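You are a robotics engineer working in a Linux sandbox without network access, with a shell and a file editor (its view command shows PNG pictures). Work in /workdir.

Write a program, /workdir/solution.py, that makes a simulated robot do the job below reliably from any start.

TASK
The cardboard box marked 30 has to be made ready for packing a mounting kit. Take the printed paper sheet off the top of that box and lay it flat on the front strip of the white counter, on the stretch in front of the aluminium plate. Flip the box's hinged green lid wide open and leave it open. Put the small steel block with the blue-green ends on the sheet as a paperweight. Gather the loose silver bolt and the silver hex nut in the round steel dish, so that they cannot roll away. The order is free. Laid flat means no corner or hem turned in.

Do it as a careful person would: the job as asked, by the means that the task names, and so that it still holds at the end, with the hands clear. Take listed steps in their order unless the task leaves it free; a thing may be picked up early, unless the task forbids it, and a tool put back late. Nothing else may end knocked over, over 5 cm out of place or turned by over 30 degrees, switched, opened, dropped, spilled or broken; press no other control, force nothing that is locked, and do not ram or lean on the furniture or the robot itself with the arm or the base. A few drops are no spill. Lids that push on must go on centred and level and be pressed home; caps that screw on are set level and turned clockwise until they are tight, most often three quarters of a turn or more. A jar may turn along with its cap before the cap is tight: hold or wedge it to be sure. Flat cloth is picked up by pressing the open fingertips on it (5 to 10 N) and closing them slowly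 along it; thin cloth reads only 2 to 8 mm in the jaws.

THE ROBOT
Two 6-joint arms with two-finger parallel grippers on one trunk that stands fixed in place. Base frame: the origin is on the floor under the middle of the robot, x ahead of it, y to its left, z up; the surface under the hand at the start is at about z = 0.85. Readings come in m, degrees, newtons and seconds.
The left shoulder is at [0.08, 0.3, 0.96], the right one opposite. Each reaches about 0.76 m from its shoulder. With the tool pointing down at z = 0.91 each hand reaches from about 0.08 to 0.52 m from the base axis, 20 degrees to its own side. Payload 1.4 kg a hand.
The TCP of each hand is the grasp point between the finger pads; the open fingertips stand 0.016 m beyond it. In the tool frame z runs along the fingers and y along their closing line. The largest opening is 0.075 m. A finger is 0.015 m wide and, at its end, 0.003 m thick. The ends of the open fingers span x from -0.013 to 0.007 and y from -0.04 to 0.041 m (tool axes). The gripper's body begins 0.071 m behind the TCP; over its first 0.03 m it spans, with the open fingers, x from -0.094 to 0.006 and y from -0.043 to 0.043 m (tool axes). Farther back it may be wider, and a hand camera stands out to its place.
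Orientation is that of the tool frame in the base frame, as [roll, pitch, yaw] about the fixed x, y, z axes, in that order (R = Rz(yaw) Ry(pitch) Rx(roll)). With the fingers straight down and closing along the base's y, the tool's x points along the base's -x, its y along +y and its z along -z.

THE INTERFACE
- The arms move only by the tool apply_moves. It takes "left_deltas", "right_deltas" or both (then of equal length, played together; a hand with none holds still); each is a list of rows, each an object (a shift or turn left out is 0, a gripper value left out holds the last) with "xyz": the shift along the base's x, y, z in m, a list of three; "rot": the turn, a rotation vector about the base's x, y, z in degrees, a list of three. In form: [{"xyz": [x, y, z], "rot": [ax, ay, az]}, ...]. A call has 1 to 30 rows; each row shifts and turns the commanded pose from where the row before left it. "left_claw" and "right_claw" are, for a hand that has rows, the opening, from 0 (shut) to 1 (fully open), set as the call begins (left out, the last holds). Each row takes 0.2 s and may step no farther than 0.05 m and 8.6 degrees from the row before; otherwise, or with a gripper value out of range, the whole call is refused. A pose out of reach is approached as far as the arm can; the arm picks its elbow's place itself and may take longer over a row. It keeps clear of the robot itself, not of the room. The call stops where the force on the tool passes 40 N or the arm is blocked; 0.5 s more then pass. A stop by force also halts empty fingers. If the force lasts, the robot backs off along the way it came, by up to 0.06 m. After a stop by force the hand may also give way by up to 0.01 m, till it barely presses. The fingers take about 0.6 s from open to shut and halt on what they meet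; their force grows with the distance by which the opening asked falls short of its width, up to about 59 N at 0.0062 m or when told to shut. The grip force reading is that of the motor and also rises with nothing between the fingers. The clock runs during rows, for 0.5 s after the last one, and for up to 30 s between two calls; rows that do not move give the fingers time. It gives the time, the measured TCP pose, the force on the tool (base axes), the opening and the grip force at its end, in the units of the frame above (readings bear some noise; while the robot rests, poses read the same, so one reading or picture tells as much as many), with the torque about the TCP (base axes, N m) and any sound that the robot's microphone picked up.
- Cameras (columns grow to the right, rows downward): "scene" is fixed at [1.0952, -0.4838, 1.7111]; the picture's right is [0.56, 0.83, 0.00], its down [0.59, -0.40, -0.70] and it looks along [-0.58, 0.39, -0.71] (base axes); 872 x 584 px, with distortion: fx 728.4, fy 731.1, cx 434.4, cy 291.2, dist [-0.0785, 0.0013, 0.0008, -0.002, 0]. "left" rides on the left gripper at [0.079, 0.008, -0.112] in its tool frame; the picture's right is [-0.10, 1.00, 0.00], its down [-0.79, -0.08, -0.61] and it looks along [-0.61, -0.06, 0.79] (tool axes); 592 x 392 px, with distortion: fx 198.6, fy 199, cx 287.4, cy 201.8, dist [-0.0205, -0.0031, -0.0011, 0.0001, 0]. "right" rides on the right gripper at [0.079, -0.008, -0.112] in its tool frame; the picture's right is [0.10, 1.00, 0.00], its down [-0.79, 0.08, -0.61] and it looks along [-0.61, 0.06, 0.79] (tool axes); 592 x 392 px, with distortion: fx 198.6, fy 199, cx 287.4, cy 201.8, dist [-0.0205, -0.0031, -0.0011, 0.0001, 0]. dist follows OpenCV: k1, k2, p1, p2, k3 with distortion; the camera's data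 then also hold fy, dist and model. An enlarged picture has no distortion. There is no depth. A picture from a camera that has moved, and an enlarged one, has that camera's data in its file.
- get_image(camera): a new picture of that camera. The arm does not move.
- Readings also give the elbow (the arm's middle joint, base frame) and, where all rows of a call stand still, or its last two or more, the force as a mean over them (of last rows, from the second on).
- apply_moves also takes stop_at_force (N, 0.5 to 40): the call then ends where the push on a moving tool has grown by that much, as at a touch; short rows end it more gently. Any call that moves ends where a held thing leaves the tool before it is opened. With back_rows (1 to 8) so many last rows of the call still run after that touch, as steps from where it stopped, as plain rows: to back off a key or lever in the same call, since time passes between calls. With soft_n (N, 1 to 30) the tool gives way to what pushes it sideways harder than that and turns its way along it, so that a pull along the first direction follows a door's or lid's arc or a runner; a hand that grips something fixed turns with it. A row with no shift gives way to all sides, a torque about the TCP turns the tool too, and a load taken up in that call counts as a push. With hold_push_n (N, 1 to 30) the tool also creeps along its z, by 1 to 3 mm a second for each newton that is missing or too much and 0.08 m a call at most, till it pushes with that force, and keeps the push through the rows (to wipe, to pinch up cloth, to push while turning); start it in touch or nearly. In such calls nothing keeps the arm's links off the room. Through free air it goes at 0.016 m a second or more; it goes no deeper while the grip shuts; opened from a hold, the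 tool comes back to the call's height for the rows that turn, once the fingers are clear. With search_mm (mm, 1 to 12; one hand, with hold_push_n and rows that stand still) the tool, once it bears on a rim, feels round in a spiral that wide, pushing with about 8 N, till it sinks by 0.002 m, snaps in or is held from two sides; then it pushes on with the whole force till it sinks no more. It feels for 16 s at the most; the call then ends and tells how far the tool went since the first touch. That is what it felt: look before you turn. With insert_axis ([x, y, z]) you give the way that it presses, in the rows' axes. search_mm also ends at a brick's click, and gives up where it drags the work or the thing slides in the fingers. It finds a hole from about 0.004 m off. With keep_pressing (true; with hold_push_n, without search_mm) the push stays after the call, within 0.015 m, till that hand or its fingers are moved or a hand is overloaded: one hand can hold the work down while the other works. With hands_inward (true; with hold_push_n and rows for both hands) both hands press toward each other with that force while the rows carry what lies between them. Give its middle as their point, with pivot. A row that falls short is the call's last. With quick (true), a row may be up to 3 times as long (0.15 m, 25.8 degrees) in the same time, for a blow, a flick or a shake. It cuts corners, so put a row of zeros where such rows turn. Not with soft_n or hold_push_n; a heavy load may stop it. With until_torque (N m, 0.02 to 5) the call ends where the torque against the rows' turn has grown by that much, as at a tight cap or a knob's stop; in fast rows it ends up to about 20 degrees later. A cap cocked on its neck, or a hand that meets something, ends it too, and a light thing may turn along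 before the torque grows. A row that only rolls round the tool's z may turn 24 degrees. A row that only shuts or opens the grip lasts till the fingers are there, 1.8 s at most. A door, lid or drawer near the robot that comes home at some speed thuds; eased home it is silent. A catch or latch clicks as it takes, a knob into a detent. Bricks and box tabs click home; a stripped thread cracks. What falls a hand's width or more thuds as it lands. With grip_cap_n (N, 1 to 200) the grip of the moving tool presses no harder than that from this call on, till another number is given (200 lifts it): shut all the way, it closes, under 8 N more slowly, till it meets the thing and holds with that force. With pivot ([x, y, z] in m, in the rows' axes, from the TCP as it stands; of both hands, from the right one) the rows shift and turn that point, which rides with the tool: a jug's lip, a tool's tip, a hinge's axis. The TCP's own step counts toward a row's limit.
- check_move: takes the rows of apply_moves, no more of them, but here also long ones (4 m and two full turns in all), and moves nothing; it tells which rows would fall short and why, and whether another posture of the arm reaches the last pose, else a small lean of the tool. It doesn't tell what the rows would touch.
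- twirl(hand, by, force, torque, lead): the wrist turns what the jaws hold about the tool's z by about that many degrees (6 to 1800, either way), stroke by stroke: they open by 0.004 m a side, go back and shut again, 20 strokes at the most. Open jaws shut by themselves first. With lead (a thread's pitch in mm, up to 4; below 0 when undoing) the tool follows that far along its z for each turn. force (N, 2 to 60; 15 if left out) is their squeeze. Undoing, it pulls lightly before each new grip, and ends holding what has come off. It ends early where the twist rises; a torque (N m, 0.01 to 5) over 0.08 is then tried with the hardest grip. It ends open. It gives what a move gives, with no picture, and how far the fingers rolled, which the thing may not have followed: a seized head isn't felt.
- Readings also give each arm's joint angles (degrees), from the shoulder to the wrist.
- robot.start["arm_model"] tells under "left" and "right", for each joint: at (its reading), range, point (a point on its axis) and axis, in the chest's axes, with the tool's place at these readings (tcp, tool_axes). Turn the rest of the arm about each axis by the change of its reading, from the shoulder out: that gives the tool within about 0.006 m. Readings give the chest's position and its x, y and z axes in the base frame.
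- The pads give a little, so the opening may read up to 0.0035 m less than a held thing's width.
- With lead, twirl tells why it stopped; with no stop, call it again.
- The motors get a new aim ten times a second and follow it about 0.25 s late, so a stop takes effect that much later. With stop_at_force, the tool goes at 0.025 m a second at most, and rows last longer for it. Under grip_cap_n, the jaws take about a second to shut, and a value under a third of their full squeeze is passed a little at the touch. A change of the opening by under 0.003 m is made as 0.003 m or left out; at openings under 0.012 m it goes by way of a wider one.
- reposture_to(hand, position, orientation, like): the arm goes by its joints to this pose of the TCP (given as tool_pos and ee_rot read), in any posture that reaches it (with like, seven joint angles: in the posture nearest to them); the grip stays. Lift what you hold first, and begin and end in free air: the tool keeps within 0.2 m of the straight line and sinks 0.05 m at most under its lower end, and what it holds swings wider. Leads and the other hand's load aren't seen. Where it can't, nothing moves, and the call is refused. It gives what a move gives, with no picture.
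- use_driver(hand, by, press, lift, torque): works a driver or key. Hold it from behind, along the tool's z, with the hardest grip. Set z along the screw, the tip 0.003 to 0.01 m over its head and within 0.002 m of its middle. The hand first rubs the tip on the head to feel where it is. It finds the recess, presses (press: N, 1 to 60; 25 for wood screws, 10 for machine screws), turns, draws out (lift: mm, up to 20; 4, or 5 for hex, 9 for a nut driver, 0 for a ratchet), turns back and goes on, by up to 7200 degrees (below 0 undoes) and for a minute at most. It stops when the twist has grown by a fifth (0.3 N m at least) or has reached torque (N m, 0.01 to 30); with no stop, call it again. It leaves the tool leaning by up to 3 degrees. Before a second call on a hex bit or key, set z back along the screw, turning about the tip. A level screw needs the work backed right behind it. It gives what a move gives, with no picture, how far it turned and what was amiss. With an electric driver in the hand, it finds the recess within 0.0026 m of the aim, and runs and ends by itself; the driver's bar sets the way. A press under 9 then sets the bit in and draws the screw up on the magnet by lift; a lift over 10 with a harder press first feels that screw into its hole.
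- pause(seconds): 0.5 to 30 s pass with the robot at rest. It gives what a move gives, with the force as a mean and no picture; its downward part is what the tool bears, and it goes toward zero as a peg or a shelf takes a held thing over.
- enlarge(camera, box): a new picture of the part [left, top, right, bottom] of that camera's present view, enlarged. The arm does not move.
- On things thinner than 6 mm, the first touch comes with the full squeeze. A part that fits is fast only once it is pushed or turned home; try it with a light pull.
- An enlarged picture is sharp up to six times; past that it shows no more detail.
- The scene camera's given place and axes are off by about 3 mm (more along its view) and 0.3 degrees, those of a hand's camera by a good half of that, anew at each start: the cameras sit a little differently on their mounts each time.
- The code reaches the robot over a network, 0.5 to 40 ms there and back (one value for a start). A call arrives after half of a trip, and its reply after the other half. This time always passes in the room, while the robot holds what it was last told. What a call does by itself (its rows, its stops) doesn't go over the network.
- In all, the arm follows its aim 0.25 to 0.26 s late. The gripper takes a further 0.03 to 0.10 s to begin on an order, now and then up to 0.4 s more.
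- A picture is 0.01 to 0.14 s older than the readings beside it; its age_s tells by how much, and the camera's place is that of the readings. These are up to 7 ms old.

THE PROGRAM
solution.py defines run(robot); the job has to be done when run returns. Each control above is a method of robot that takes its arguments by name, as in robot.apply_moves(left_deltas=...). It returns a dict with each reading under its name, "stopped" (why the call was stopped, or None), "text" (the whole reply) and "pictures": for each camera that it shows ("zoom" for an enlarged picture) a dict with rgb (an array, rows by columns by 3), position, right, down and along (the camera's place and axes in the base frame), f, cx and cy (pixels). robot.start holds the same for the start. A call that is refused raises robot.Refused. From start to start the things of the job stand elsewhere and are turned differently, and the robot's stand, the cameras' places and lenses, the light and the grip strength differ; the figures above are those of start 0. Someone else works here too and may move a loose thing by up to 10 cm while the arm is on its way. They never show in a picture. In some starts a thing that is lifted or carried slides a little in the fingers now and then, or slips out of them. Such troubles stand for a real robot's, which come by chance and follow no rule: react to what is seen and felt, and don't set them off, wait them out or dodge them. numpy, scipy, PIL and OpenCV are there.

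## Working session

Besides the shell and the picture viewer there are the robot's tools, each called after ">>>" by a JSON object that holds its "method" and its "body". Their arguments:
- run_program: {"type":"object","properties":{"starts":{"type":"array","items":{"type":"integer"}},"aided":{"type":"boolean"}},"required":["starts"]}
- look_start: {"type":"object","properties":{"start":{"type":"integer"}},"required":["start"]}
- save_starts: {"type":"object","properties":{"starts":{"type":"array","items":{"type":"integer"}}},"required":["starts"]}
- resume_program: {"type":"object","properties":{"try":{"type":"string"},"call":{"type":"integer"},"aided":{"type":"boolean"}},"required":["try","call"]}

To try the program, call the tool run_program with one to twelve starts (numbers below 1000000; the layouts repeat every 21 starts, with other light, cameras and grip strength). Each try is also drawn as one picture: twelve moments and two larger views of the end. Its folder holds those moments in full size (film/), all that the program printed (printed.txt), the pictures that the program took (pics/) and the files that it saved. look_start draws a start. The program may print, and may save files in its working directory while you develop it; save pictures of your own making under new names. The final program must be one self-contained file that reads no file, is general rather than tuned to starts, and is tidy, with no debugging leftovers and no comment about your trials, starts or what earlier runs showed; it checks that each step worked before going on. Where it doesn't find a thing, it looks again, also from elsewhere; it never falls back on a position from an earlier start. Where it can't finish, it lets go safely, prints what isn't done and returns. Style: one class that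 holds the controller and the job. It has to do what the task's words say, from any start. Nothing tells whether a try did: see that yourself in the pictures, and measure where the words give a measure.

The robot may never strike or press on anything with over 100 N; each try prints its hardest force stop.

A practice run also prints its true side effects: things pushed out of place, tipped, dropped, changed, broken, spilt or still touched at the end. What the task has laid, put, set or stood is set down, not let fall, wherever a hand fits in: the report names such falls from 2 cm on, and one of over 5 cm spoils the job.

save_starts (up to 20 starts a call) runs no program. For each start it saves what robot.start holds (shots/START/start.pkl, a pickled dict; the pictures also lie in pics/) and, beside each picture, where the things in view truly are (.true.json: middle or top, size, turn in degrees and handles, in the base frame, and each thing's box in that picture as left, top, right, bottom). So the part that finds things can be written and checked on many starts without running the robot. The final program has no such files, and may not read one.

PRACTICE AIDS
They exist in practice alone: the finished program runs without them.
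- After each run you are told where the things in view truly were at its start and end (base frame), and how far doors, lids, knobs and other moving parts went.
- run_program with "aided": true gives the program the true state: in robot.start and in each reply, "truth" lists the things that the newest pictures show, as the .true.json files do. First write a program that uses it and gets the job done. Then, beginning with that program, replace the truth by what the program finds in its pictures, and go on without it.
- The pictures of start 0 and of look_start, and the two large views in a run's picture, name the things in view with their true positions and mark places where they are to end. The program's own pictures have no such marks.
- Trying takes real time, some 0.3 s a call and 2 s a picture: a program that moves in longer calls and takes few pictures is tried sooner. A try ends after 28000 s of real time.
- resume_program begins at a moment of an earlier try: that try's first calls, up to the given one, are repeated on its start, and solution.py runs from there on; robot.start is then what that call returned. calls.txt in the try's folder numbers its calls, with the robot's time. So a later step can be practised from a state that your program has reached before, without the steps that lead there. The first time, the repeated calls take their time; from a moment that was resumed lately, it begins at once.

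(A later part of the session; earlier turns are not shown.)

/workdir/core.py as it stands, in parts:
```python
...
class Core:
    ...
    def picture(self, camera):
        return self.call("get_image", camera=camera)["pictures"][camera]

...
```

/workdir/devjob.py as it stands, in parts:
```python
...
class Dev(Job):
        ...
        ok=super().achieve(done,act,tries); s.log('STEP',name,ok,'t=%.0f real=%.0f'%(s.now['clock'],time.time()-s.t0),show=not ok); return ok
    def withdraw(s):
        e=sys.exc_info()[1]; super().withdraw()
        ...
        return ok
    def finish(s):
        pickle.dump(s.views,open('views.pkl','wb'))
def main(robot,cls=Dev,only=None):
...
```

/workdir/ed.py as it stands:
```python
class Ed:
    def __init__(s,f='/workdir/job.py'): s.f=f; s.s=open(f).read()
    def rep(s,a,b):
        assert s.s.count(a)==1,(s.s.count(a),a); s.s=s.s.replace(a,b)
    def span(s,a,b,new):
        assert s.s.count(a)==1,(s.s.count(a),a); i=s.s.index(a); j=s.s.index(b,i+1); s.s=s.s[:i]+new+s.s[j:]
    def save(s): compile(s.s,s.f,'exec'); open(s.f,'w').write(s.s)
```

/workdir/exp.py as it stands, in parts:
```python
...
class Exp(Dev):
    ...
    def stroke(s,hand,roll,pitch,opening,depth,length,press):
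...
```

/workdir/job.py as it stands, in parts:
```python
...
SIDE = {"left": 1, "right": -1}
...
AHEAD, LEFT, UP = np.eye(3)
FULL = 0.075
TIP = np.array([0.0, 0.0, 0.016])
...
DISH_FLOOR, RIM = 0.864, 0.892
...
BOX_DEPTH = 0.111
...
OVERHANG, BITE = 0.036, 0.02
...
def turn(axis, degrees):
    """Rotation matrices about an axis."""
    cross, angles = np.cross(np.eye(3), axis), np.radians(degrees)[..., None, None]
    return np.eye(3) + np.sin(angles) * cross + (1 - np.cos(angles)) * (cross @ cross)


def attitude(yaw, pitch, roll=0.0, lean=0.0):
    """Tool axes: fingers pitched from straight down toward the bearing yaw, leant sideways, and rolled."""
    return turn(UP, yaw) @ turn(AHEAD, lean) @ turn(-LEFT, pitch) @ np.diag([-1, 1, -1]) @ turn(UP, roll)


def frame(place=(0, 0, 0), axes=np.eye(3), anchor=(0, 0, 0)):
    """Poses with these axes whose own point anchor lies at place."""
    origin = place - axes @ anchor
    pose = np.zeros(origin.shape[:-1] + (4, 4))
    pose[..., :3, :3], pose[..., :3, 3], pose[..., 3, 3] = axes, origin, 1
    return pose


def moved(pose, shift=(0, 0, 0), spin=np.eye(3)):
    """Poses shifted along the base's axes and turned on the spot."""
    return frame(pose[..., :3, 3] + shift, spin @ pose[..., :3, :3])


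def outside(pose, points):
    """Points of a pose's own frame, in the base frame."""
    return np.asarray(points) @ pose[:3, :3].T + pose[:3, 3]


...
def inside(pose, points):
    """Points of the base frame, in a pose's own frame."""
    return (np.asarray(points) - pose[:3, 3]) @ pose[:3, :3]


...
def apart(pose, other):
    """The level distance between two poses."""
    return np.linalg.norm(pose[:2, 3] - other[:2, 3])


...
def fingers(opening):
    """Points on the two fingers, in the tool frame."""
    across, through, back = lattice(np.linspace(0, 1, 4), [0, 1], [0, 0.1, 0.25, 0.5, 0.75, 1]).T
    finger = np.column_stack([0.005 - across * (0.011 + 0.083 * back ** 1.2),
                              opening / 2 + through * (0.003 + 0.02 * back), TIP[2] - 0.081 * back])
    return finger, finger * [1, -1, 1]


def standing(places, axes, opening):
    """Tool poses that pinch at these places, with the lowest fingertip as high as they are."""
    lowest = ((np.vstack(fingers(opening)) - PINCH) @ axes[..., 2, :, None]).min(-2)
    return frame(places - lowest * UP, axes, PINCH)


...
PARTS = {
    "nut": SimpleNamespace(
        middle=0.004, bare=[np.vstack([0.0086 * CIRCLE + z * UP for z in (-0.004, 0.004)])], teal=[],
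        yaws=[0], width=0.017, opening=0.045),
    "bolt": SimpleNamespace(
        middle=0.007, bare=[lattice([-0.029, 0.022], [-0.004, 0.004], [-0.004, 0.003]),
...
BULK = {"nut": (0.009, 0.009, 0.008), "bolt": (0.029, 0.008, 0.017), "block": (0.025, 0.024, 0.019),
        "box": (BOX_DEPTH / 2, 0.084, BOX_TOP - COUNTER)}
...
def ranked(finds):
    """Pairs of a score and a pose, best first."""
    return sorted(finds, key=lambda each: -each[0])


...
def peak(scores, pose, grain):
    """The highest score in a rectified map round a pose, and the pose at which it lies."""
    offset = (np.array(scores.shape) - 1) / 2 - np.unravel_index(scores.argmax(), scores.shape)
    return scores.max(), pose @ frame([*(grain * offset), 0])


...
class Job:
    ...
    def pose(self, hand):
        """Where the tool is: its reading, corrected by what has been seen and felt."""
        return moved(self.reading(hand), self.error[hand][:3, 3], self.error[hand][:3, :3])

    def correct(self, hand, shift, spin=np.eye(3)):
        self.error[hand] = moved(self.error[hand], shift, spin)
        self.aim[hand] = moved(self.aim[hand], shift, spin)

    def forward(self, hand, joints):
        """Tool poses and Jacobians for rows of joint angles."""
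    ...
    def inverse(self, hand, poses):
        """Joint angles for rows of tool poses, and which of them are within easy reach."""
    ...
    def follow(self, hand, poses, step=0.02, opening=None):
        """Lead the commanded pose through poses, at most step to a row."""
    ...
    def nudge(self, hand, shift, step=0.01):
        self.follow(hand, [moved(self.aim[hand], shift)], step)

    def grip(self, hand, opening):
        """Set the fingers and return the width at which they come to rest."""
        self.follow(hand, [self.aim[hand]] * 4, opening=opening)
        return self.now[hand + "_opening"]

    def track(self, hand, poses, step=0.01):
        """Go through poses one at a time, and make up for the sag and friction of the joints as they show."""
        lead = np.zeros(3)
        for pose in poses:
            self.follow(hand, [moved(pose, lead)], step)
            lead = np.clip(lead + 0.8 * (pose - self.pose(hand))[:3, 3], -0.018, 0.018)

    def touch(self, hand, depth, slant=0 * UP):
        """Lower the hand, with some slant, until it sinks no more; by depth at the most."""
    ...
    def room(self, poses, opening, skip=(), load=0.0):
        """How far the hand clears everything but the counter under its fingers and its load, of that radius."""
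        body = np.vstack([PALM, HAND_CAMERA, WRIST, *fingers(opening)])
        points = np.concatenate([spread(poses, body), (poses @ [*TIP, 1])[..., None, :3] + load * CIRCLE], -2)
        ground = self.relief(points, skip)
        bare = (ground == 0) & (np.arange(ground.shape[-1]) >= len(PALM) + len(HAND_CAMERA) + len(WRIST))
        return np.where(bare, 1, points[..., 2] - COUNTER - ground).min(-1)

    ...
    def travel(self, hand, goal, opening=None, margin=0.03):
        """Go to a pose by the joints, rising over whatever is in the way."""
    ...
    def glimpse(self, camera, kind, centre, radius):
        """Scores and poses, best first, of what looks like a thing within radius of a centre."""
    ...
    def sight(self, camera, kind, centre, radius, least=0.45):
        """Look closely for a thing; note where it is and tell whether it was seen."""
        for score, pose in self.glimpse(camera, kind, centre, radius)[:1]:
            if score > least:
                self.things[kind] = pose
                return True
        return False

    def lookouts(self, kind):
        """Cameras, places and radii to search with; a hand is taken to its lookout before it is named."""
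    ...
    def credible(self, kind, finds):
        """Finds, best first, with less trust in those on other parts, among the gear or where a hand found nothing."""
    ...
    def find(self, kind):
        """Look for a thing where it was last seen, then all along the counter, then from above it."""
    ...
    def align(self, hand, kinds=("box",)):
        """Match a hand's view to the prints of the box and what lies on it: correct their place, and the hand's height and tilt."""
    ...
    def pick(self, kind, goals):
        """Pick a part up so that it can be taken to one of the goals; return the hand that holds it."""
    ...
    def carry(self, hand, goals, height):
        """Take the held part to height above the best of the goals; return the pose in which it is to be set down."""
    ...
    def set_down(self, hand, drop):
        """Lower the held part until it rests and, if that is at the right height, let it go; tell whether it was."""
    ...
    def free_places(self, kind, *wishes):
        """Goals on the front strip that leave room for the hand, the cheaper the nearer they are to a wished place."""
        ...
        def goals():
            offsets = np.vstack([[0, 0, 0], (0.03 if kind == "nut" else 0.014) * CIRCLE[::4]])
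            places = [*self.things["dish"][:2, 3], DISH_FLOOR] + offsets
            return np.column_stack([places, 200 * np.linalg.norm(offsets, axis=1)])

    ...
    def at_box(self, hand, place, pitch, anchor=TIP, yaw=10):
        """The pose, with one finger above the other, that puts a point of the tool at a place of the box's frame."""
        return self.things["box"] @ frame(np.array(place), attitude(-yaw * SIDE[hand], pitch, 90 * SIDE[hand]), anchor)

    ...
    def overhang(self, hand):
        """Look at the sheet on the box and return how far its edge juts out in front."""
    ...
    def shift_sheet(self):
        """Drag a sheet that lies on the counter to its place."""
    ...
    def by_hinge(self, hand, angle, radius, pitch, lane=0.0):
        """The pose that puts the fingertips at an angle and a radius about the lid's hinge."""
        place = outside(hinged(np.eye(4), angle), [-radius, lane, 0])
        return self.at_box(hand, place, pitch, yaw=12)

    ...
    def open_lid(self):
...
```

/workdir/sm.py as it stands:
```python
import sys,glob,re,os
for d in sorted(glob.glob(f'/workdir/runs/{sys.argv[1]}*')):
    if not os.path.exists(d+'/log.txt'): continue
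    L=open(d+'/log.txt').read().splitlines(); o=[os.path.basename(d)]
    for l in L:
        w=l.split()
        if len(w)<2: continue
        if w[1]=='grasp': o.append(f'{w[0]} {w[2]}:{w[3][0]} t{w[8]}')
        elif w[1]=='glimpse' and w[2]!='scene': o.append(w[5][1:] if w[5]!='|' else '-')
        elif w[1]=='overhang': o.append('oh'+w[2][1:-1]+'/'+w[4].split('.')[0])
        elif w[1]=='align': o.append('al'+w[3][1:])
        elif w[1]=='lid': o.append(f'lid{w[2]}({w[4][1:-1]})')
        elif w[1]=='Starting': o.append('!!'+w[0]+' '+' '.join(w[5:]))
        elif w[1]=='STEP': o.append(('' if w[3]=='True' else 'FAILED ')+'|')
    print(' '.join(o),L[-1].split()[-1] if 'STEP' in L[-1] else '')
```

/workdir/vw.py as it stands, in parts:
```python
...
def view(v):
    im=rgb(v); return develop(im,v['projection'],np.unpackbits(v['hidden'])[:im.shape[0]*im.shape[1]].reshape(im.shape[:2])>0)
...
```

```bash
cd /workdir; cp job.py tmp/job_c5.py; cat > tmp/e1.py <<'E'
from ed import Ed
e=Ed()
# rim: distance from its apparent size
e.rep('''    """Score and pose of the dish's round rim near a centre."""''','''    """Score and pose of the dish's round rim near a centre; its size in the picture tells how far away it is."""''')
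e.rep('''        found.append(peak(cv2.matchTemplate(seen, model, cv2.TM_CCORR), level, 0.0015))
''','''        score, pose = peak(cv2.matchTemplate(seen, model, cv2.TM_CCORR), level, 0.0015)
        found.append((score, frame(view.eye + (pose[:3, 3] - view.eye) / scale)))
''')
e.span('    def travel(self','    # --- looking','''    def travel(self, hand, goal, opening=None):
        """Go to a pose by the joints, rising over whatever is in the way as far as the arm reaches."""
        start, end = self.inverse(hand, np.array([self.aim[hand], goal]))[0]
        shares = np.linspace(0, 1, int(np.abs(end - start).max() / 3) + 2)[:, None]
        path = self.forward(hand, start + shares * (end - start))[0]
        held = [self.held[hand]] if hand in self.held else []
        load = BULK[held[0]][0] if held else 0
        lifts = np.clip(CLEAR - self.room(path, self.opening[hand], held, load), 0, 0.1)
        path = moved(path, np.outer(ndimage.maximum_filter1d(lifts, 5), UP))
        self.follow(hand, [*self.forward(hand, self.inverse(hand, path)[0])[0], goal], 0.04, opening)

    def withdraw(self):
        """Take the hands straight back from the gear, then out of the way and out of the picture."""
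        for hand in sorted(self.busy):
            depth = 0 if self.bench is None else max(0, inside(self.bench, self.aim[hand][:3, 3])[0] + 0.1)
            for shift in (0.03 * UP, 0.03 * UP - depth * AHEAD):
                with suppress(RuntimeError):
                    self.nudge(hand, shift, 0.025)
            self.travel(hand, frame([0.27, 0.36 * SIDE[hand], 1.03], attitude(16 * SIDE[hand], 25)))
            self.error[hand] = np.eye(4)
            self.aim[hand] = self.pose(hand)
            self.busy.remove(hand)

    def let_go(self):
        """Set whatever is still held down on the counter, and open the fingers."""
        for hand, kind in list(self.held.items()):
            if kind in PARTS and self.now[hand + "_opening"] > 0.003:
                with suppress(RuntimeError):
                    self.carry(hand, self.free_places(kind, np.maximum(self.aim[hand][:2, 3], [0.4, -1])), 0.03)
                with suppress(RuntimeError):
                    self.touch(hand, 0.2)
            self.lost.add(self.held.pop(hand))
            self.grip(hand, min(FULL, self.now[hand + "_opening"] + 0.015))

''')
e.rep('PRESS = 0.03\n','CLEAR = 0.038\nPRESS = 0.03\n')
e.rep('''        centres = [middle + y * LEFT for y in (-0.1, -0.3, -0.5, 0.1, 0.3, 0.5)]
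        if kind in self.lost:
            centres.append(np.array([*self.things["dish"][:2, 3], DISH_FLOOR]))
''','''        centres = [middle + y * LEFT for y in (-0.1, -0.3, -0.5, 0.1, 0.3, 0.5)]
        if kind in self.lost and kind in PARTS and "dish" in self.things:
            centres.insert(0, np.array([*self.things["dish"][:2, 3], DISH_FLOOR]))
''')
e.rep('''            hand = "left" if centre[1] > 0 else "right"
            if self.busy - {hand}:''','''            hand = "left" if centre[1] > 0 else "right"
            if self.busy - {hand}:''')
e.rep('''            taken = any(apart(pose, self.things[other]) < 0.015 for other in PARTS if other != kind and other in self.things)
''','''            taken = any(np.all(np.abs(inside(self.things[other], pose[:3, 3])) < np.add(BULK[other], 0.005))
                        for other in PARTS if other != kind and other in self.things)
''')
e.span('    def find(self','    def align(','''    def find(self, kind):
        """Look for a thing where it was last seen, then all along the counter, then from above it."""
        radius, sure = (0.03, 0.54) if kind in PARTS else (0.11, 0.5)
        if kind in self.things and self.sight("scene", kind, self.things[kind][:3, 3], radius, sure):
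            return self.things[kind]
        self.things.pop(kind, None)
        finds = [(0, None)]
        for camera, centres, radius in self.lookouts(kind):
            rough = self.credible(kind, [each for centre in centres for each in self.glimpse(camera, kind, centre, radius)])
            close = [each for score, pose in rough[:3] if score > max(0.2, rough[0][0] - 0.2)
                     for each in self.glimpse(camera, kind, pose[:3, 3], 0.015)[:1]]
            finds = ranked(finds + self.credible(kind, close))
            if finds[0][0] > sure:
                break
        self.withdraw()
        if finds[0][0] < 0.45:
            raise RuntimeError(f"the {kind} is nowhere to be seen")
        self.things[kind] = finds[0][1]
        return self.things[kind]

''')
# leaning grasps: part nearer the lower finger
e.rep('''            goal = standing(self.things[kind][:3, 3], turn(UP, twist) @ grasp[:3, :3], part.opening)
''','''            axes = turn(UP, twist) @ grasp[:3, :3]
            # A leaning hand takes the part nearer to its lower finger, so that the upper one comes down behind it.
            goal = standing(self.things[kind][:3, 3] + axes[2, 1] * axes[:, 1] * [0.009, 0.009, 0], axes, part.opening)
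''')
e.rep('''        self.travel(hand, moved(drops[0], height * UP), margin=0.018)''','''        self.travel(hand, moved(drops[0], height * UP))''')
e.span('''        hand = self.pick(kind, goals())''','    # --- sheet','''        hand = self.pick(kind, goals())
        for _ in range(5):
            drop = self.carry(hand, goals(), RIM - DISH_FLOOR + CLEAR)
            before = self.things["dish"]
            if not self.sight(hand, "dish", before[:3, 3], 0.13, 0.37):
                self.withdraw()
                self.find("dish")
                continue
            rise = (RIM - self.things["dish"][2, 3]) * UP
            self.correct(hand, rise)
            self.things["dish"] = moved(self.things["dish"], rise)
            shift = (self.things["dish"] - before)[:3, 3]
            if np.linalg.norm(shift) < 0.02 and self.set_down(hand, moved(drop, shift)):
                break
        else:
            raise RuntimeError(f"the {kind} does not go into the dish")
        if not self.sight(hand, kind, self.things[kind][:3, 3], 0.04):
            del self.things[kind]
            self.lost.add(kind)

''')
e.rep('''        self.follow(hand, [moved(drop, 0.015 * UP)], 0.012)
        self.touch(hand, 0.05)''','''        height = (self.pose(hand) - drop)[2, 3]
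        self.track(hand, moved(drop, np.outer(np.linspace(max(height - 0.008, 0.02), 0.015, 3), UP)), 0.012)
        self.touch(hand, 0.05)''')
e.span('    def slide_sheet(self','    def shift_sheet(','''    def stroke(self, hand, length, pitch):
        """With the lower finger before the box's front, press the upper finger's pad on the sheet and draw it back."""
        box, opening = self.things["box"], 0.057 / np.sin(np.radians(pitch))
        pad, back = TIP + opening / 2 * SIDE[hand] * LEFT, -box[:3, 0]
        lane, deepest = inside(box, self.things["sheet"][:3, 3])[1], opening * np.cos(np.radians(pitch)) - 0.007

        def above(depth, height):
            return self.at_box(hand, [depth - BOX_DEPTH / 2, lane, height], pitch, pad)

        def reach():
            return inside(box, outside(self.pose(hand), pad))[0] + BOX_DEPTH / 2

        self.follow(hand, [above(-0.025, 0.05), above(-0.025, 0.02)], opening=opening)
        self.track(hand, [above(0.012, 0.018), above(deepest, 0.012)])
        self.touch(hand, 0.03, 0.15 * back)
        self.nudge(hand, max(0, 0.018 - (self.pose(hand) - self.aim[hand])[2, 3]) * (0.5 * back - UP), 0.004)
        end = max(reach() - length, 0.008)
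        for _ in range(8):
            if reach() > end + 0.003:
                self.nudge(hand, 0.005 * back, 0.003)
        self.follow(hand, [moved(self.aim[hand], (self.pose(hand) - self.aim[hand])[:3, 3] + 0.005 * UP)], 0.008)
        self.nudge(hand, 0.022 * UP)
        self.follow(hand, [above(-0.03, 0.03), above(-0.03, 0.06)])

    def slide_sheet(self, hand):
        """Stroke the sheet forward on the box until its edge can be gripped; the flatter, the more strokes it takes."""
        lookout = self.at_box(hand, [-0.1, 0, 0.05], 42)
        self.travel(hand, lookout, FULL)
        self.align(hand, ["box", "sheet"])
        for pitch in (57, 57, 59, 61, 63, 65, 65):
            missing = OVERHANG - self.overhang(hand)
            if missing < 0.008:
                return
            self.stroke(hand, missing, pitch)
            self.follow(hand, [lookout])
        raise RuntimeError("the sheet does not slide")

''')
e.rep('''        return self.at_box(hand, place, pitch, yaw=12)''','''        return self.at_box(hand, place, pitch, yaw=11 + angle / 18)''')
e.span('''        self.follow(hand, [self.by_hinge(hand, *stage, 0.035) for stage in (
            (25, 0.08, 85)''','    def open_lid(','''        with suppress(RuntimeError):
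            self.follow(hand, [self.by_hinge(hand, *stage, 0.035) for stage in (
                (25, 0.08, 85), (45, 0.075, 85), (70, 0.07, 85), (90, 0.058, 85), (105, 0.048, 82),
                (122, 0.039, 78), (138, 0.033, 74), (154, 0.029, 70))], 0.008)
        self.follow(hand, [self.by_hinge(hand, 80, 0.045, 70, 0.035), self.by_hinge(hand, 30, 0.11, 62, 0.02)])

''')
e.rep('''            try:
                self.withdraw()
                if self.bench''','''            try:
                self.let_go()
                self.withdraw()
                if self.bench''')
e.rep('''        with suppress(RuntimeError, self.robot.Refused):
            self.withdraw()
        print''','''        with suppress(RuntimeError, self.robot.Refused):
            self.let_go()
            self.withdraw()
        print''')
e.save()
E
PYTHONPATH=. python3 tmp/e1.py; python3 - <<'E'
s=open('/workdir/devjob.py').read()
a=s.index('    def withdraw(s):'); b=s.index('    def finish(s)')
open('/workdir/devjob.py','w').write(s[:a]+s[b:])
E
cat > solution.py <<'E'
import sys; sys.path.insert(0,'/workdir')
import devjob,job
def run(robot): devjob.main(robot)
E
cp solution.py tmp/wrap.py; python3 -c "import job"
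```

```text
(no output)
```

```bash
cd /workdir; PYTHONPATH=. python3 - <<'E'
from ed import Ed
e=Ed()
e.rep('''            shift = (self.things["dish"] - before)[:3, 3]
''','''            shift = (self.things["dish"] - before)[:3, 3] * [1, 1, 0]
''')
e.save()
E
```

```text
(no output)
```

>>> {"method": "run_program", "body": {"starts": [8,10,12,14], "aided": true}}

```text
start 8: the program ran to its end; ended at 352 s after 279 calls; force stops 0; side effects: none; picture: runs/031_start8/film.png
truly, at the start (base frame, m): printed paper sheet middle [0.695, -0.105, 0.918], its own corners [[0.641, -0.022, 0.918], [0.642, -0.187, 0.92], [0.749, -0.187, 0.918], [0.748, -0.022, 0.919]], 100% lying open; counter front strip top [0.455, -0.08, 0.85], turned -90.0 degrees; white cardboard box lid middle [0.691, -0.105, 0.916], turned to -0.0 degrees (shut 0.0, open 165.0); small sample block middle [0.52, 0.132, 0.859], turned -116.0 degrees; bolt middle [0.585, -0.433, 0.859], turned 29.0 degrees; parts dish top [0.42, -0.46, 0.864], turned 45.0 degrees; nut middle [0.494, -0.178, 0.854], turned -44.0 degrees; steel parts dish middle [0.42, -0.46, 0.871], turned 45.0 degrees; dark laptop menu key middle [0.712, 0.316, 0.868], slid to -0.0 (shut 0.0, open 0.002); dark laptop alt key middle [0.713, 0.298, 0.868], slid to -0.0 (shut 0.0, open 0.002); dark laptop fn key middle [0.712, 0.334, 0.868], slid to -0.0 (shut 0.0, open 0.002); dark laptop ctrl key middle [0.711, 0.354, 0.868], slid to -0.0 (shut 0.0, open 0.002); dark laptop network plug middle [0.705, 0.394, 0.86], turned 2.0 degrees; dark laptop space key middle [0.715, 0.238, 0.868], slid to -0.0 (shut 0.0, open 0.002); dark laptop Z key middle [0.731, 0.317, 0.868], slid to -0.0 (shut 0.0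, open 0.002); dark laptop X key middle [0.732, 0.299, 0.868], slid to -0.0 (shut 0.0, open 0.002)
truly, at the end (base frame, m): printed paper sheet middle [0.477, -0.135, 0.851], its own corners [[0.425, -0.051, 0.852], [0.421, -0.216, 0.854], [0.528, -0.218, 0.85], [0.532, -0.053, 0.851]], 100% lying open; counter front strip top [0.455, -0.08, 0.85], turned -90.0 degrees; white cardboard box lid middle [0.817, -0.104, 0.934], turned to 165.0 degrees (shut 0.0, open 165.0); small sample block middle [0.468, -0.106, 0.86], turned -135.0 degrees; bolt middle [0.424, -0.462, 0.873], turned 19.0 degrees; parts dish top [0.42, -0.46, 0.864], turned 45.0 degrees; nut middle [0.402, -0.435, 0.868], turned -65.0 degrees; steel parts dish middle [0.42, -0.46, 0.871], turned 45.0 degrees
truly, parts that move: white cardboard box lid turns from 0 (shut) to 165 (open) degrees: -0 at the start, -0 to 165 on the way, 165 at the end; dark laptop menu key slides from 0 (shut) to 2 (open) mm: -0 at the start, -0 to -0 on the way, -0 at the end; dark laptop alt key slides from 0 (shut) to 2 (open) mm: -0 at the start, -0 to -0 on the way, -0 at the end; dark laptop fn key slides from 0 (shut) to 2 (open) mm: -0 at the start, -0 to -0 on the way, -0 at the end; dark laptop ctrl key slides from 0 (shut) to 2 (open) mm: -0 at the start, -0 to -0 on the way, -0 at the end; dark laptop space key slides from 0 (shut) to 2 (open) mm: -0 at the start, -0 to -0 on the way, -0 at the end; dark laptop Z key slides from 0 (shut) to 2 (open) mm: -0 at the start, -0 to -0 on the way, -0 at the end; dark laptop X key slides from 0 (shut) to 2 (open) mm: -0 at the start, -0 to -0 on the way, -0 at the end
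#19 Starting a step afresh: the bolt is not where it was.
#279 The job is done.

start 10: the program ran to its end; ended at 295 s after 228 calls; force stops 0; side effects: none; picture: runs/031_start10/film.png
truly, at the start (base frame, m): printed paper sheet middle [0.695, 0.145, 0.918], its own corners [[0.641, 0.228, 0.918], [0.642, 0.063, 0.92], [0.749, 0.063, 0.918], [0.748, 0.228, 0.919]], 100% lying open; counter front strip top [0.455, 0.17, 0.85], turned -90.0 degrees; white cardboard box lid middle [0.691, 0.145, 0.916], turned to -0.0 degrees (shut 0.0, open 165.0); small sample block middle [0.531, 0.505, 0.859], turned -89.0 degrees; bolt middle [0.59, -0.051, 0.859], turned -47.0 degrees; parts dish top [0.407, -0.05, 0.864], turned -70.0 degrees; nut middle [0.497, 0.126, 0.854], turned -106.0 degrees; steel parts dish middle [0.407, -0.05, 0.871], turned -70.0 degrees; grey laptop network plug middle [0.645, -0.427, 0.862], turned 1.0 degrees; grey laptop ctrl key middle [0.672, -0.462, 0.873], slid to -0.0 (shut 0.0, open 0.002); dark laptop right key middle [0.721, 0.338, 0.868], slid to -0.0 (shut 0.0, open 0.002); dark laptop down key middle [0.72, 0.356, 0.868], slid to -0.0 (shut 0.0, open 0.002); grey laptop fn key middle [0.672, -0.482, 0.873], slid to -0.0 (shut 0.0, open 0.002); dark laptop up key middle [0.72, 0.374, 0.868], slid to -0.0 (shut 0.0, open 0.002); demo flyer middle [0.435, -0.63, 0.85], its own corners [[0.35, -0.727, 0.85], [0.498, -0.742, 0.85], [0.52, -0.533, 0.85], [0.372, -0.518, 0.85]], 100% lying open; dark laptop left key middle [0.719, 0.392, 0.868], slid to -0.0 (shut 0.0, open 0.002)
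truly, at the end (base frame, m): printed paper sheet middle [0.479, 0.121, 0.852], its own corners [[0.426, 0.202, 0.859], [0.428, 0.038, 0.859], [0.534, 0.039, 0.85], [0.532, 0.204, 0.851]], 100% lying open; counter front strip top [0.455, 0.17, 0.85], turned -90.0 degrees; white cardboard box lid middle [0.814, 0.146, 0.948], turned to 150.3 degrees (shut 0.0, open 165.0); small sample block middle [0.489, 0.11, 0.86], turned -137.0 degrees; bolt middle [0.413, -0.051, 0.873], turned -32.0 degrees; parts dish top [0.407, -0.05, 0.864], turned -70.0 degrees; nut middle [0.388, -0.077, 0.868], turned -138.0 degrees; demo flyer middle [0.435, -0.63, 0.85], its own corners [[0.35, -0.727, 0.85], [0.498, -0.742, 0.85], [0.52, -0.533, 0.85], [0.372, -0.518, 0.85]], 100% lying open; steel parts dish middle [0.407, -0.05, 0.871], turned -70.0 degrees; grey laptop network plug middle [0.645, -0.427, 0.862], turned 1.0 degrees; grey laptop ctrl key middle [0.672, -0.462, 0.873], slid to -0.0 (shut 0.0, open 0.002); grey laptop fn key middle [0.672, -0.482, 0.873], slid to -0.0 (shut 0.0, open 0.002)
truly, parts that move: white cardboard box lid turns from 0 (shut) to 165 (open) degrees: -0 at the start, -0 to 150.3 on the way, 150.3 at the end; grey laptop ctrl key slides from 0 (shut) to 2 (open) mm: -0 at the start, -0 to -0 on the way, -0 at the end; dark laptop right key slides from 0 (shut) to 2 (open) mm: -0 at the start, -0 to -0 on the way, -0 at the end; dark laptop down key slides from 0 (shut) to 2 (open) mm: -0 at the start, -0 to -0 on the way, -0 at the end; grey laptop fn key slides from 0 (shut) to 2 (open) mm: -0 at the start, -0 to -0 on the way, -0 at the end; dark laptop up key slides from 0 (shut) to 2 (open) mm: -0 at the start, -0 to -0 on the way, -0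 at the end; dark laptop left key slides from 0 (shut) to 2 (open) mm: -0 at the start, -0 to -0 on the way, -0 at the end; grey laptop shift key slides from 0 (shut) to 2 (open) mm: -0 at the start, -0 to -0 on the way, -0 at the end
#228 The job is done.

start 12: the program ran to its end; ended at 379 s after 295 calls; force stops 0; side effects: none; picture: runs/031_start12/film.png
truly, at the start (base frame, m): printed paper sheet middle [0.695, 0.095, 0.918], its own corners [[0.641, 0.178, 0.918], [0.642, 0.013, 0.92], [0.749, 0.013, 0.918], [0.748, 0.178, 0.919]], 100% lying open; counter front strip top [0.455, 0.12, 0.85], turned -90.0 degrees; white cardboard box lid middle [0.691, 0.095, 0.916], turned to -0.0 degrees (shut 0.0, open 165.0); small sample block middle [0.572, 0.362, 0.859], turned 79.0 degrees; bolt middle [0.442, -0.114, 0.859], turned -129.0 degrees; parts dish top [0.419, -0.28, 0.864], turned -35.0 degrees; nut middle [0.507, 0.06, 0.854], turned -102.0 degrees; steel parts dish middle [0.419, -0.28, 0.871], turned -35.0 degrees; dark laptop down key middle [0.72, 0.306, 0.868], slid to -0.0 (shut 0.0, open 0.002); dark laptop up key middle [0.72, 0.324, 0.868], slid to -0.0 (shut 0.0, open 0.002); dark laptop right key middle [0.721, 0.288, 0.868], slid to -0.0 (shut 0.0, open 0.002); dark laptop left key middle [0.719, 0.342, 0.868], slid to -0.0 (shut 0.0, open 0.002); dark laptop ctrl key middle [0.718, 0.36, 0.868], slid to -0.0 (shut 0.0, open 0.002); dark laptop alt key middle [0.718, 0.377, 0.868], slid to -0.0 (shut 0.0, open 0.002); dark laptop shift key middle [0.738, 0.322, 0.868], slid to -0.0 (shut 0.0, open 0.002); dark laptop end key middle [0.74, 0.289, 0.868], slid to -0.0 (shut 0.0, open 0.002)
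truly, at the end (base frame, m): printed paper sheet middle [0.475, 0.062, 0.85], its own corners [[0.42, 0.144, 0.85], [0.424, -0.021, 0.852], [0.531, -0.019, 0.85], [0.527, 0.146, 0.851]], 100% lying open; counter front strip top [0.455, 0.12, 0.85], turned -90.0 degrees; white cardboard box lid middle [0.818, 0.098, 0.941], turned to 158.4 degrees (shut 0.0, open 165.0); small sample block middle [0.476, 0.065, 0.86], turned 36.0 degrees; bolt middle [0.415, -0.283, 0.873], turned -140.0 degrees; parts dish top [0.419, -0.28, 0.864], turned -35.0 degrees; nut middle [0.403, -0.26, 0.868], turned -173.0 degrees; steel parts dish middle [0.419, -0.28, 0.871], turned -35.0 degrees; demo flyer middle [0.435, -0.68, 0.85], its own corners [[0.35, -0.777, 0.85], [0.498, -0.792, 0.85], [0.52, -0.583, 0.85], [0.372, -0.568, 0.85]], 100% lying open; grey laptop network plug middle [0.645, -0.477, 0.862], turned 1.0 degrees
truly, parts that move: white cardboard box lid turns from 0 (shut) to 165 (open) degrees: -0 at the start, -0 to 158.4 on the way, 158.4 at the end; dark laptop down key slides from 0 (shut) to 2 (open) mm: -0 at the start, -0 to -0 on the way, -0 at the end; dark laptop up key slides from 0 (shut) to 2 (open) mm: -0 at the start, -0 to -0 on the way, -0 at the end; dark laptop right key slides from 0 (shut) to 2 (open) mm: -0 at the start, -0 to -0 on the way, -0 at the end; dark laptop left key slides from 0 (shut) to 2 (open) mm: -0 at the start, -0 to -0 on the way, -0 at the end; dark laptop ctrl key slides from 0 (shut) to 2 (open) mm: -0 at the start, -0 to -0 on the way, -0 at the end; dark laptop alt key slides from 0 (shut) to 2 (open) mm: -0 at the start, -0 to -0 on the way, -0 at the end; dark laptop shift key slides from 0 (shut) to 2 (open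) mm: -0 at the start, -0 to -0 on the way, -0 at the end
#20 Starting a step afresh: the bolt has been moved.
#86 Starting a step afresh: the nut is not between the fingers.
#295 The job is done.

start 14: the program ran to its end; ended at 284 s after 221 calls; force stops 0; side effects: none; picture: runs/031_start14/film.png
truly, at the start (base frame, m): printed paper sheet middle [0.645, 0.045, 0.918], its own corners [[0.591, 0.128, 0.918], [0.592, -0.037, 0.92], [0.699, -0.037, 0.918], [0.698, 0.128, 0.919]], 100% lying open; counter front strip top [0.405, 0.07, 0.85], turned -90.0 degrees; white cardboard box lid middle [0.641, 0.045, 0.916], turned to -0.0 degrees (shut 0.0, open 165.0); small sample block middle [0.49, 0.172, 0.859], turned 48.0 degrees; bolt middle [0.481, -0.162, 0.859], turned 76.0 degrees; parts dish top [0.467, -0.303, 0.864], turned -165.0 degrees; nut middle [0.449, -0.091, 0.854], turned -60.0 degrees; steel parts dish middle [0.467, -0.303, 0.871], turned -165.0 degrees; dark laptop ctrl key middle [0.668, 0.31, 0.868], slid to -0.0 (shut 0.0, open 0.002); dark laptop left key middle [0.669, 0.292, 0.868], slid to -0.0 (shut 0.0, open 0.002); dark laptop alt key middle [0.668, 0.327, 0.868], slid to -0.0 (shut 0.0, open 0.002); dark laptop up key middle [0.67, 0.274, 0.868], slid to -0.0 (shut 0.0, open 0.002); dark laptop down key middle [0.67, 0.256, 0.868], slid to -0.0 (shut 0.0, open 0.002); dark laptop right key middle [0.671, 0.238, 0.868], slid to -0.0 (shut 0.0, open 0.002); dark laptop space key middle [0.665, 0.388, 0.868], slid to -0.0 (shut 0.0, open 0.002); dark laptop slash key middle [0.687, 0.306, 0.868], slid to -0.0 (shut 0.0, open 0.002)
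truly, at the end (base frame, m): printed paper sheet middle [0.42, 0.016, 0.85], its own corners [[0.369, 0.099, 0.85], [0.365, -0.065, 0.852], [0.472, -0.068, 0.85], [0.476, 0.097, 0.851]], 100% lying open; counter front strip top [0.405, 0.07, 0.85], turned -90.0 degrees; white cardboard box lid middle [0.77, 0.049, 0.935], turned to 165.0 degrees (shut 0.0, open 165.0); small sample block middle [0.425, 0.024, 0.86], turned 29.0 degrees; bolt middle [0.466, -0.309, 0.873], turned 53.0 degrees; parts dish top [0.467, -0.303, 0.864], turned -165.0 degrees; nut middle [0.446, -0.274, 0.868], turned -96.0 degrees; steel parts dish middle [0.467, -0.303, 0.871], turned -165.0 degrees; grey laptop network plug middle [0.595, -0.527, 0.862], turned 1.0 degrees; demo flyer middle [0.385, -0.73, 0.85], its own corners [[0.3, -0.827, 0.85], [0.448, -0.842, 0.85], [0.47, -0.633, 0.85], [0.322, -0.618, 0.85]], 100% lying open; dark laptop space key middle [0.665, 0.388, 0.868], slid to -0.0 (shut 0.0, open 0.002); dark laptop alt key middle [0.668, 0.327, 0.868], slid to -0.0 (shut 0.0, open 0.002); dark laptop ctrl key middle [0.668, 0.31, 0.868], slid to -0.0 (shut 0.0, open 0.002); grey laptop ctrl key middle [0.622, -0.562, 0.873], slid to -0.0 (shut 0.0, open 0.002); suction tool middle [0.67, -0.192, 1.026], turned 87.0 degrees; dark laptop alt key middle [0.663, 0.448, 0.868], slid to -0.0 (shut 0.0, open 0.002)
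truly, parts that move: white cardboard box lid turns from 0 (shut) to 165 (open) degrees: -0 at the start, -0 to 165 on the way, 165 at the end; dark laptop ctrl key slides from 0 (shut) to 2 (open) mm: -0 at the start, -0 to -0 on the way, -0 at the end; dark laptop left key slides from 0 (shut) to 2 (open) mm: -0 at the start, -0 to -0 on the way, -0 at the end; dark laptop alt key slides from 0 (shut) to 2 (open) mm: -0 at the start, -0 to -0 on the way, -0 at the end; dark laptop up key slides from 0 (shut) to 2 (open) mm: -0 at the start, -0 to -0 on the way, -0 at the end; dark laptop down key slides from 0 (shut) to 2 (open) mm: -0 at the start, -0 to -0 on the way, -0 at the end; dark laptop right key slides from 0 (shut) to 2 (open) mm: -0 at the start, -0 to -0 on the way, -0 at the end; dark laptop space key slides from 0 (shut) to 2 (open) mm: -0 at the start, -0 to -0 on the way, -0 at the end
#221 The job is done.
```

```bash
cd /workdir; cp job.py tmp/job_031.py; python3 sm.py 031
```

```text
031_start10 #16 bolt:r t31 .80 .74 .60 .56 .55 | #56 nut:l t25 .84 .95 .54 .80 | al.82 oh-2/-1 oh20/-1 oh30/-1 al.55 | al.81 lid0(-0.0) al.81 al.76 lid48(45.4) al.76 lid162(150.3) | #187 block:l t25 .81 .73 | | | | | | 
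031_start12 #15 bolt:r t5 .58 .91 !!#20 the bolt has been moved. #25 bolt:r t15 .94 .90 .54 .81 | #64 nut:r t35 .96 .71 .94 !!#86 the nut is not between the fingers. #96 nut:r t40 #96 nut:l t20 #96 nut:l t25 .77 .93 #127 nut:r t0 .85 .93 .43 .74 | al.80 oh-2/0 oh23/0 oh40/1 al.66 | al.80 lid0(-0.0) al.78 al.73 lid45(41.0) al.72 lid165(158.4) | #256 block:l t25 .59 .60 | | | | | | 
031_start14 #15 bolt:r t5 .84 .82 .64 .86 | #56 nut:r t10 .91 .83 .51 .90 | al.77 oh-3/-0 oh22/-1 oh35/-1 al.61 | al.81 lid0(-0.0) al.77 al.72 lid45(43.4) al.72 lid165(165.0) | #182 block:l t0 .88 .84 | | | | | | 
031_start8 #16 bolt:r t35 .42 !!#19 the bolt is not where it was. #27 bolt:r t25 .92 .89 .85 .60 .70 | #72 nut:r t10 .84 .97 .96 .52 .69 | al.82 oh-2/-0 oh25/0 oh32/0 al.47 | al.80 lid0(-0.0) al.72 al.77 lid48(46.1) al.73 lid165(165.0) | #205 block:l t40 .69 .65 .70 .60 .53 .70 | | | | | .53 .71 | 
```

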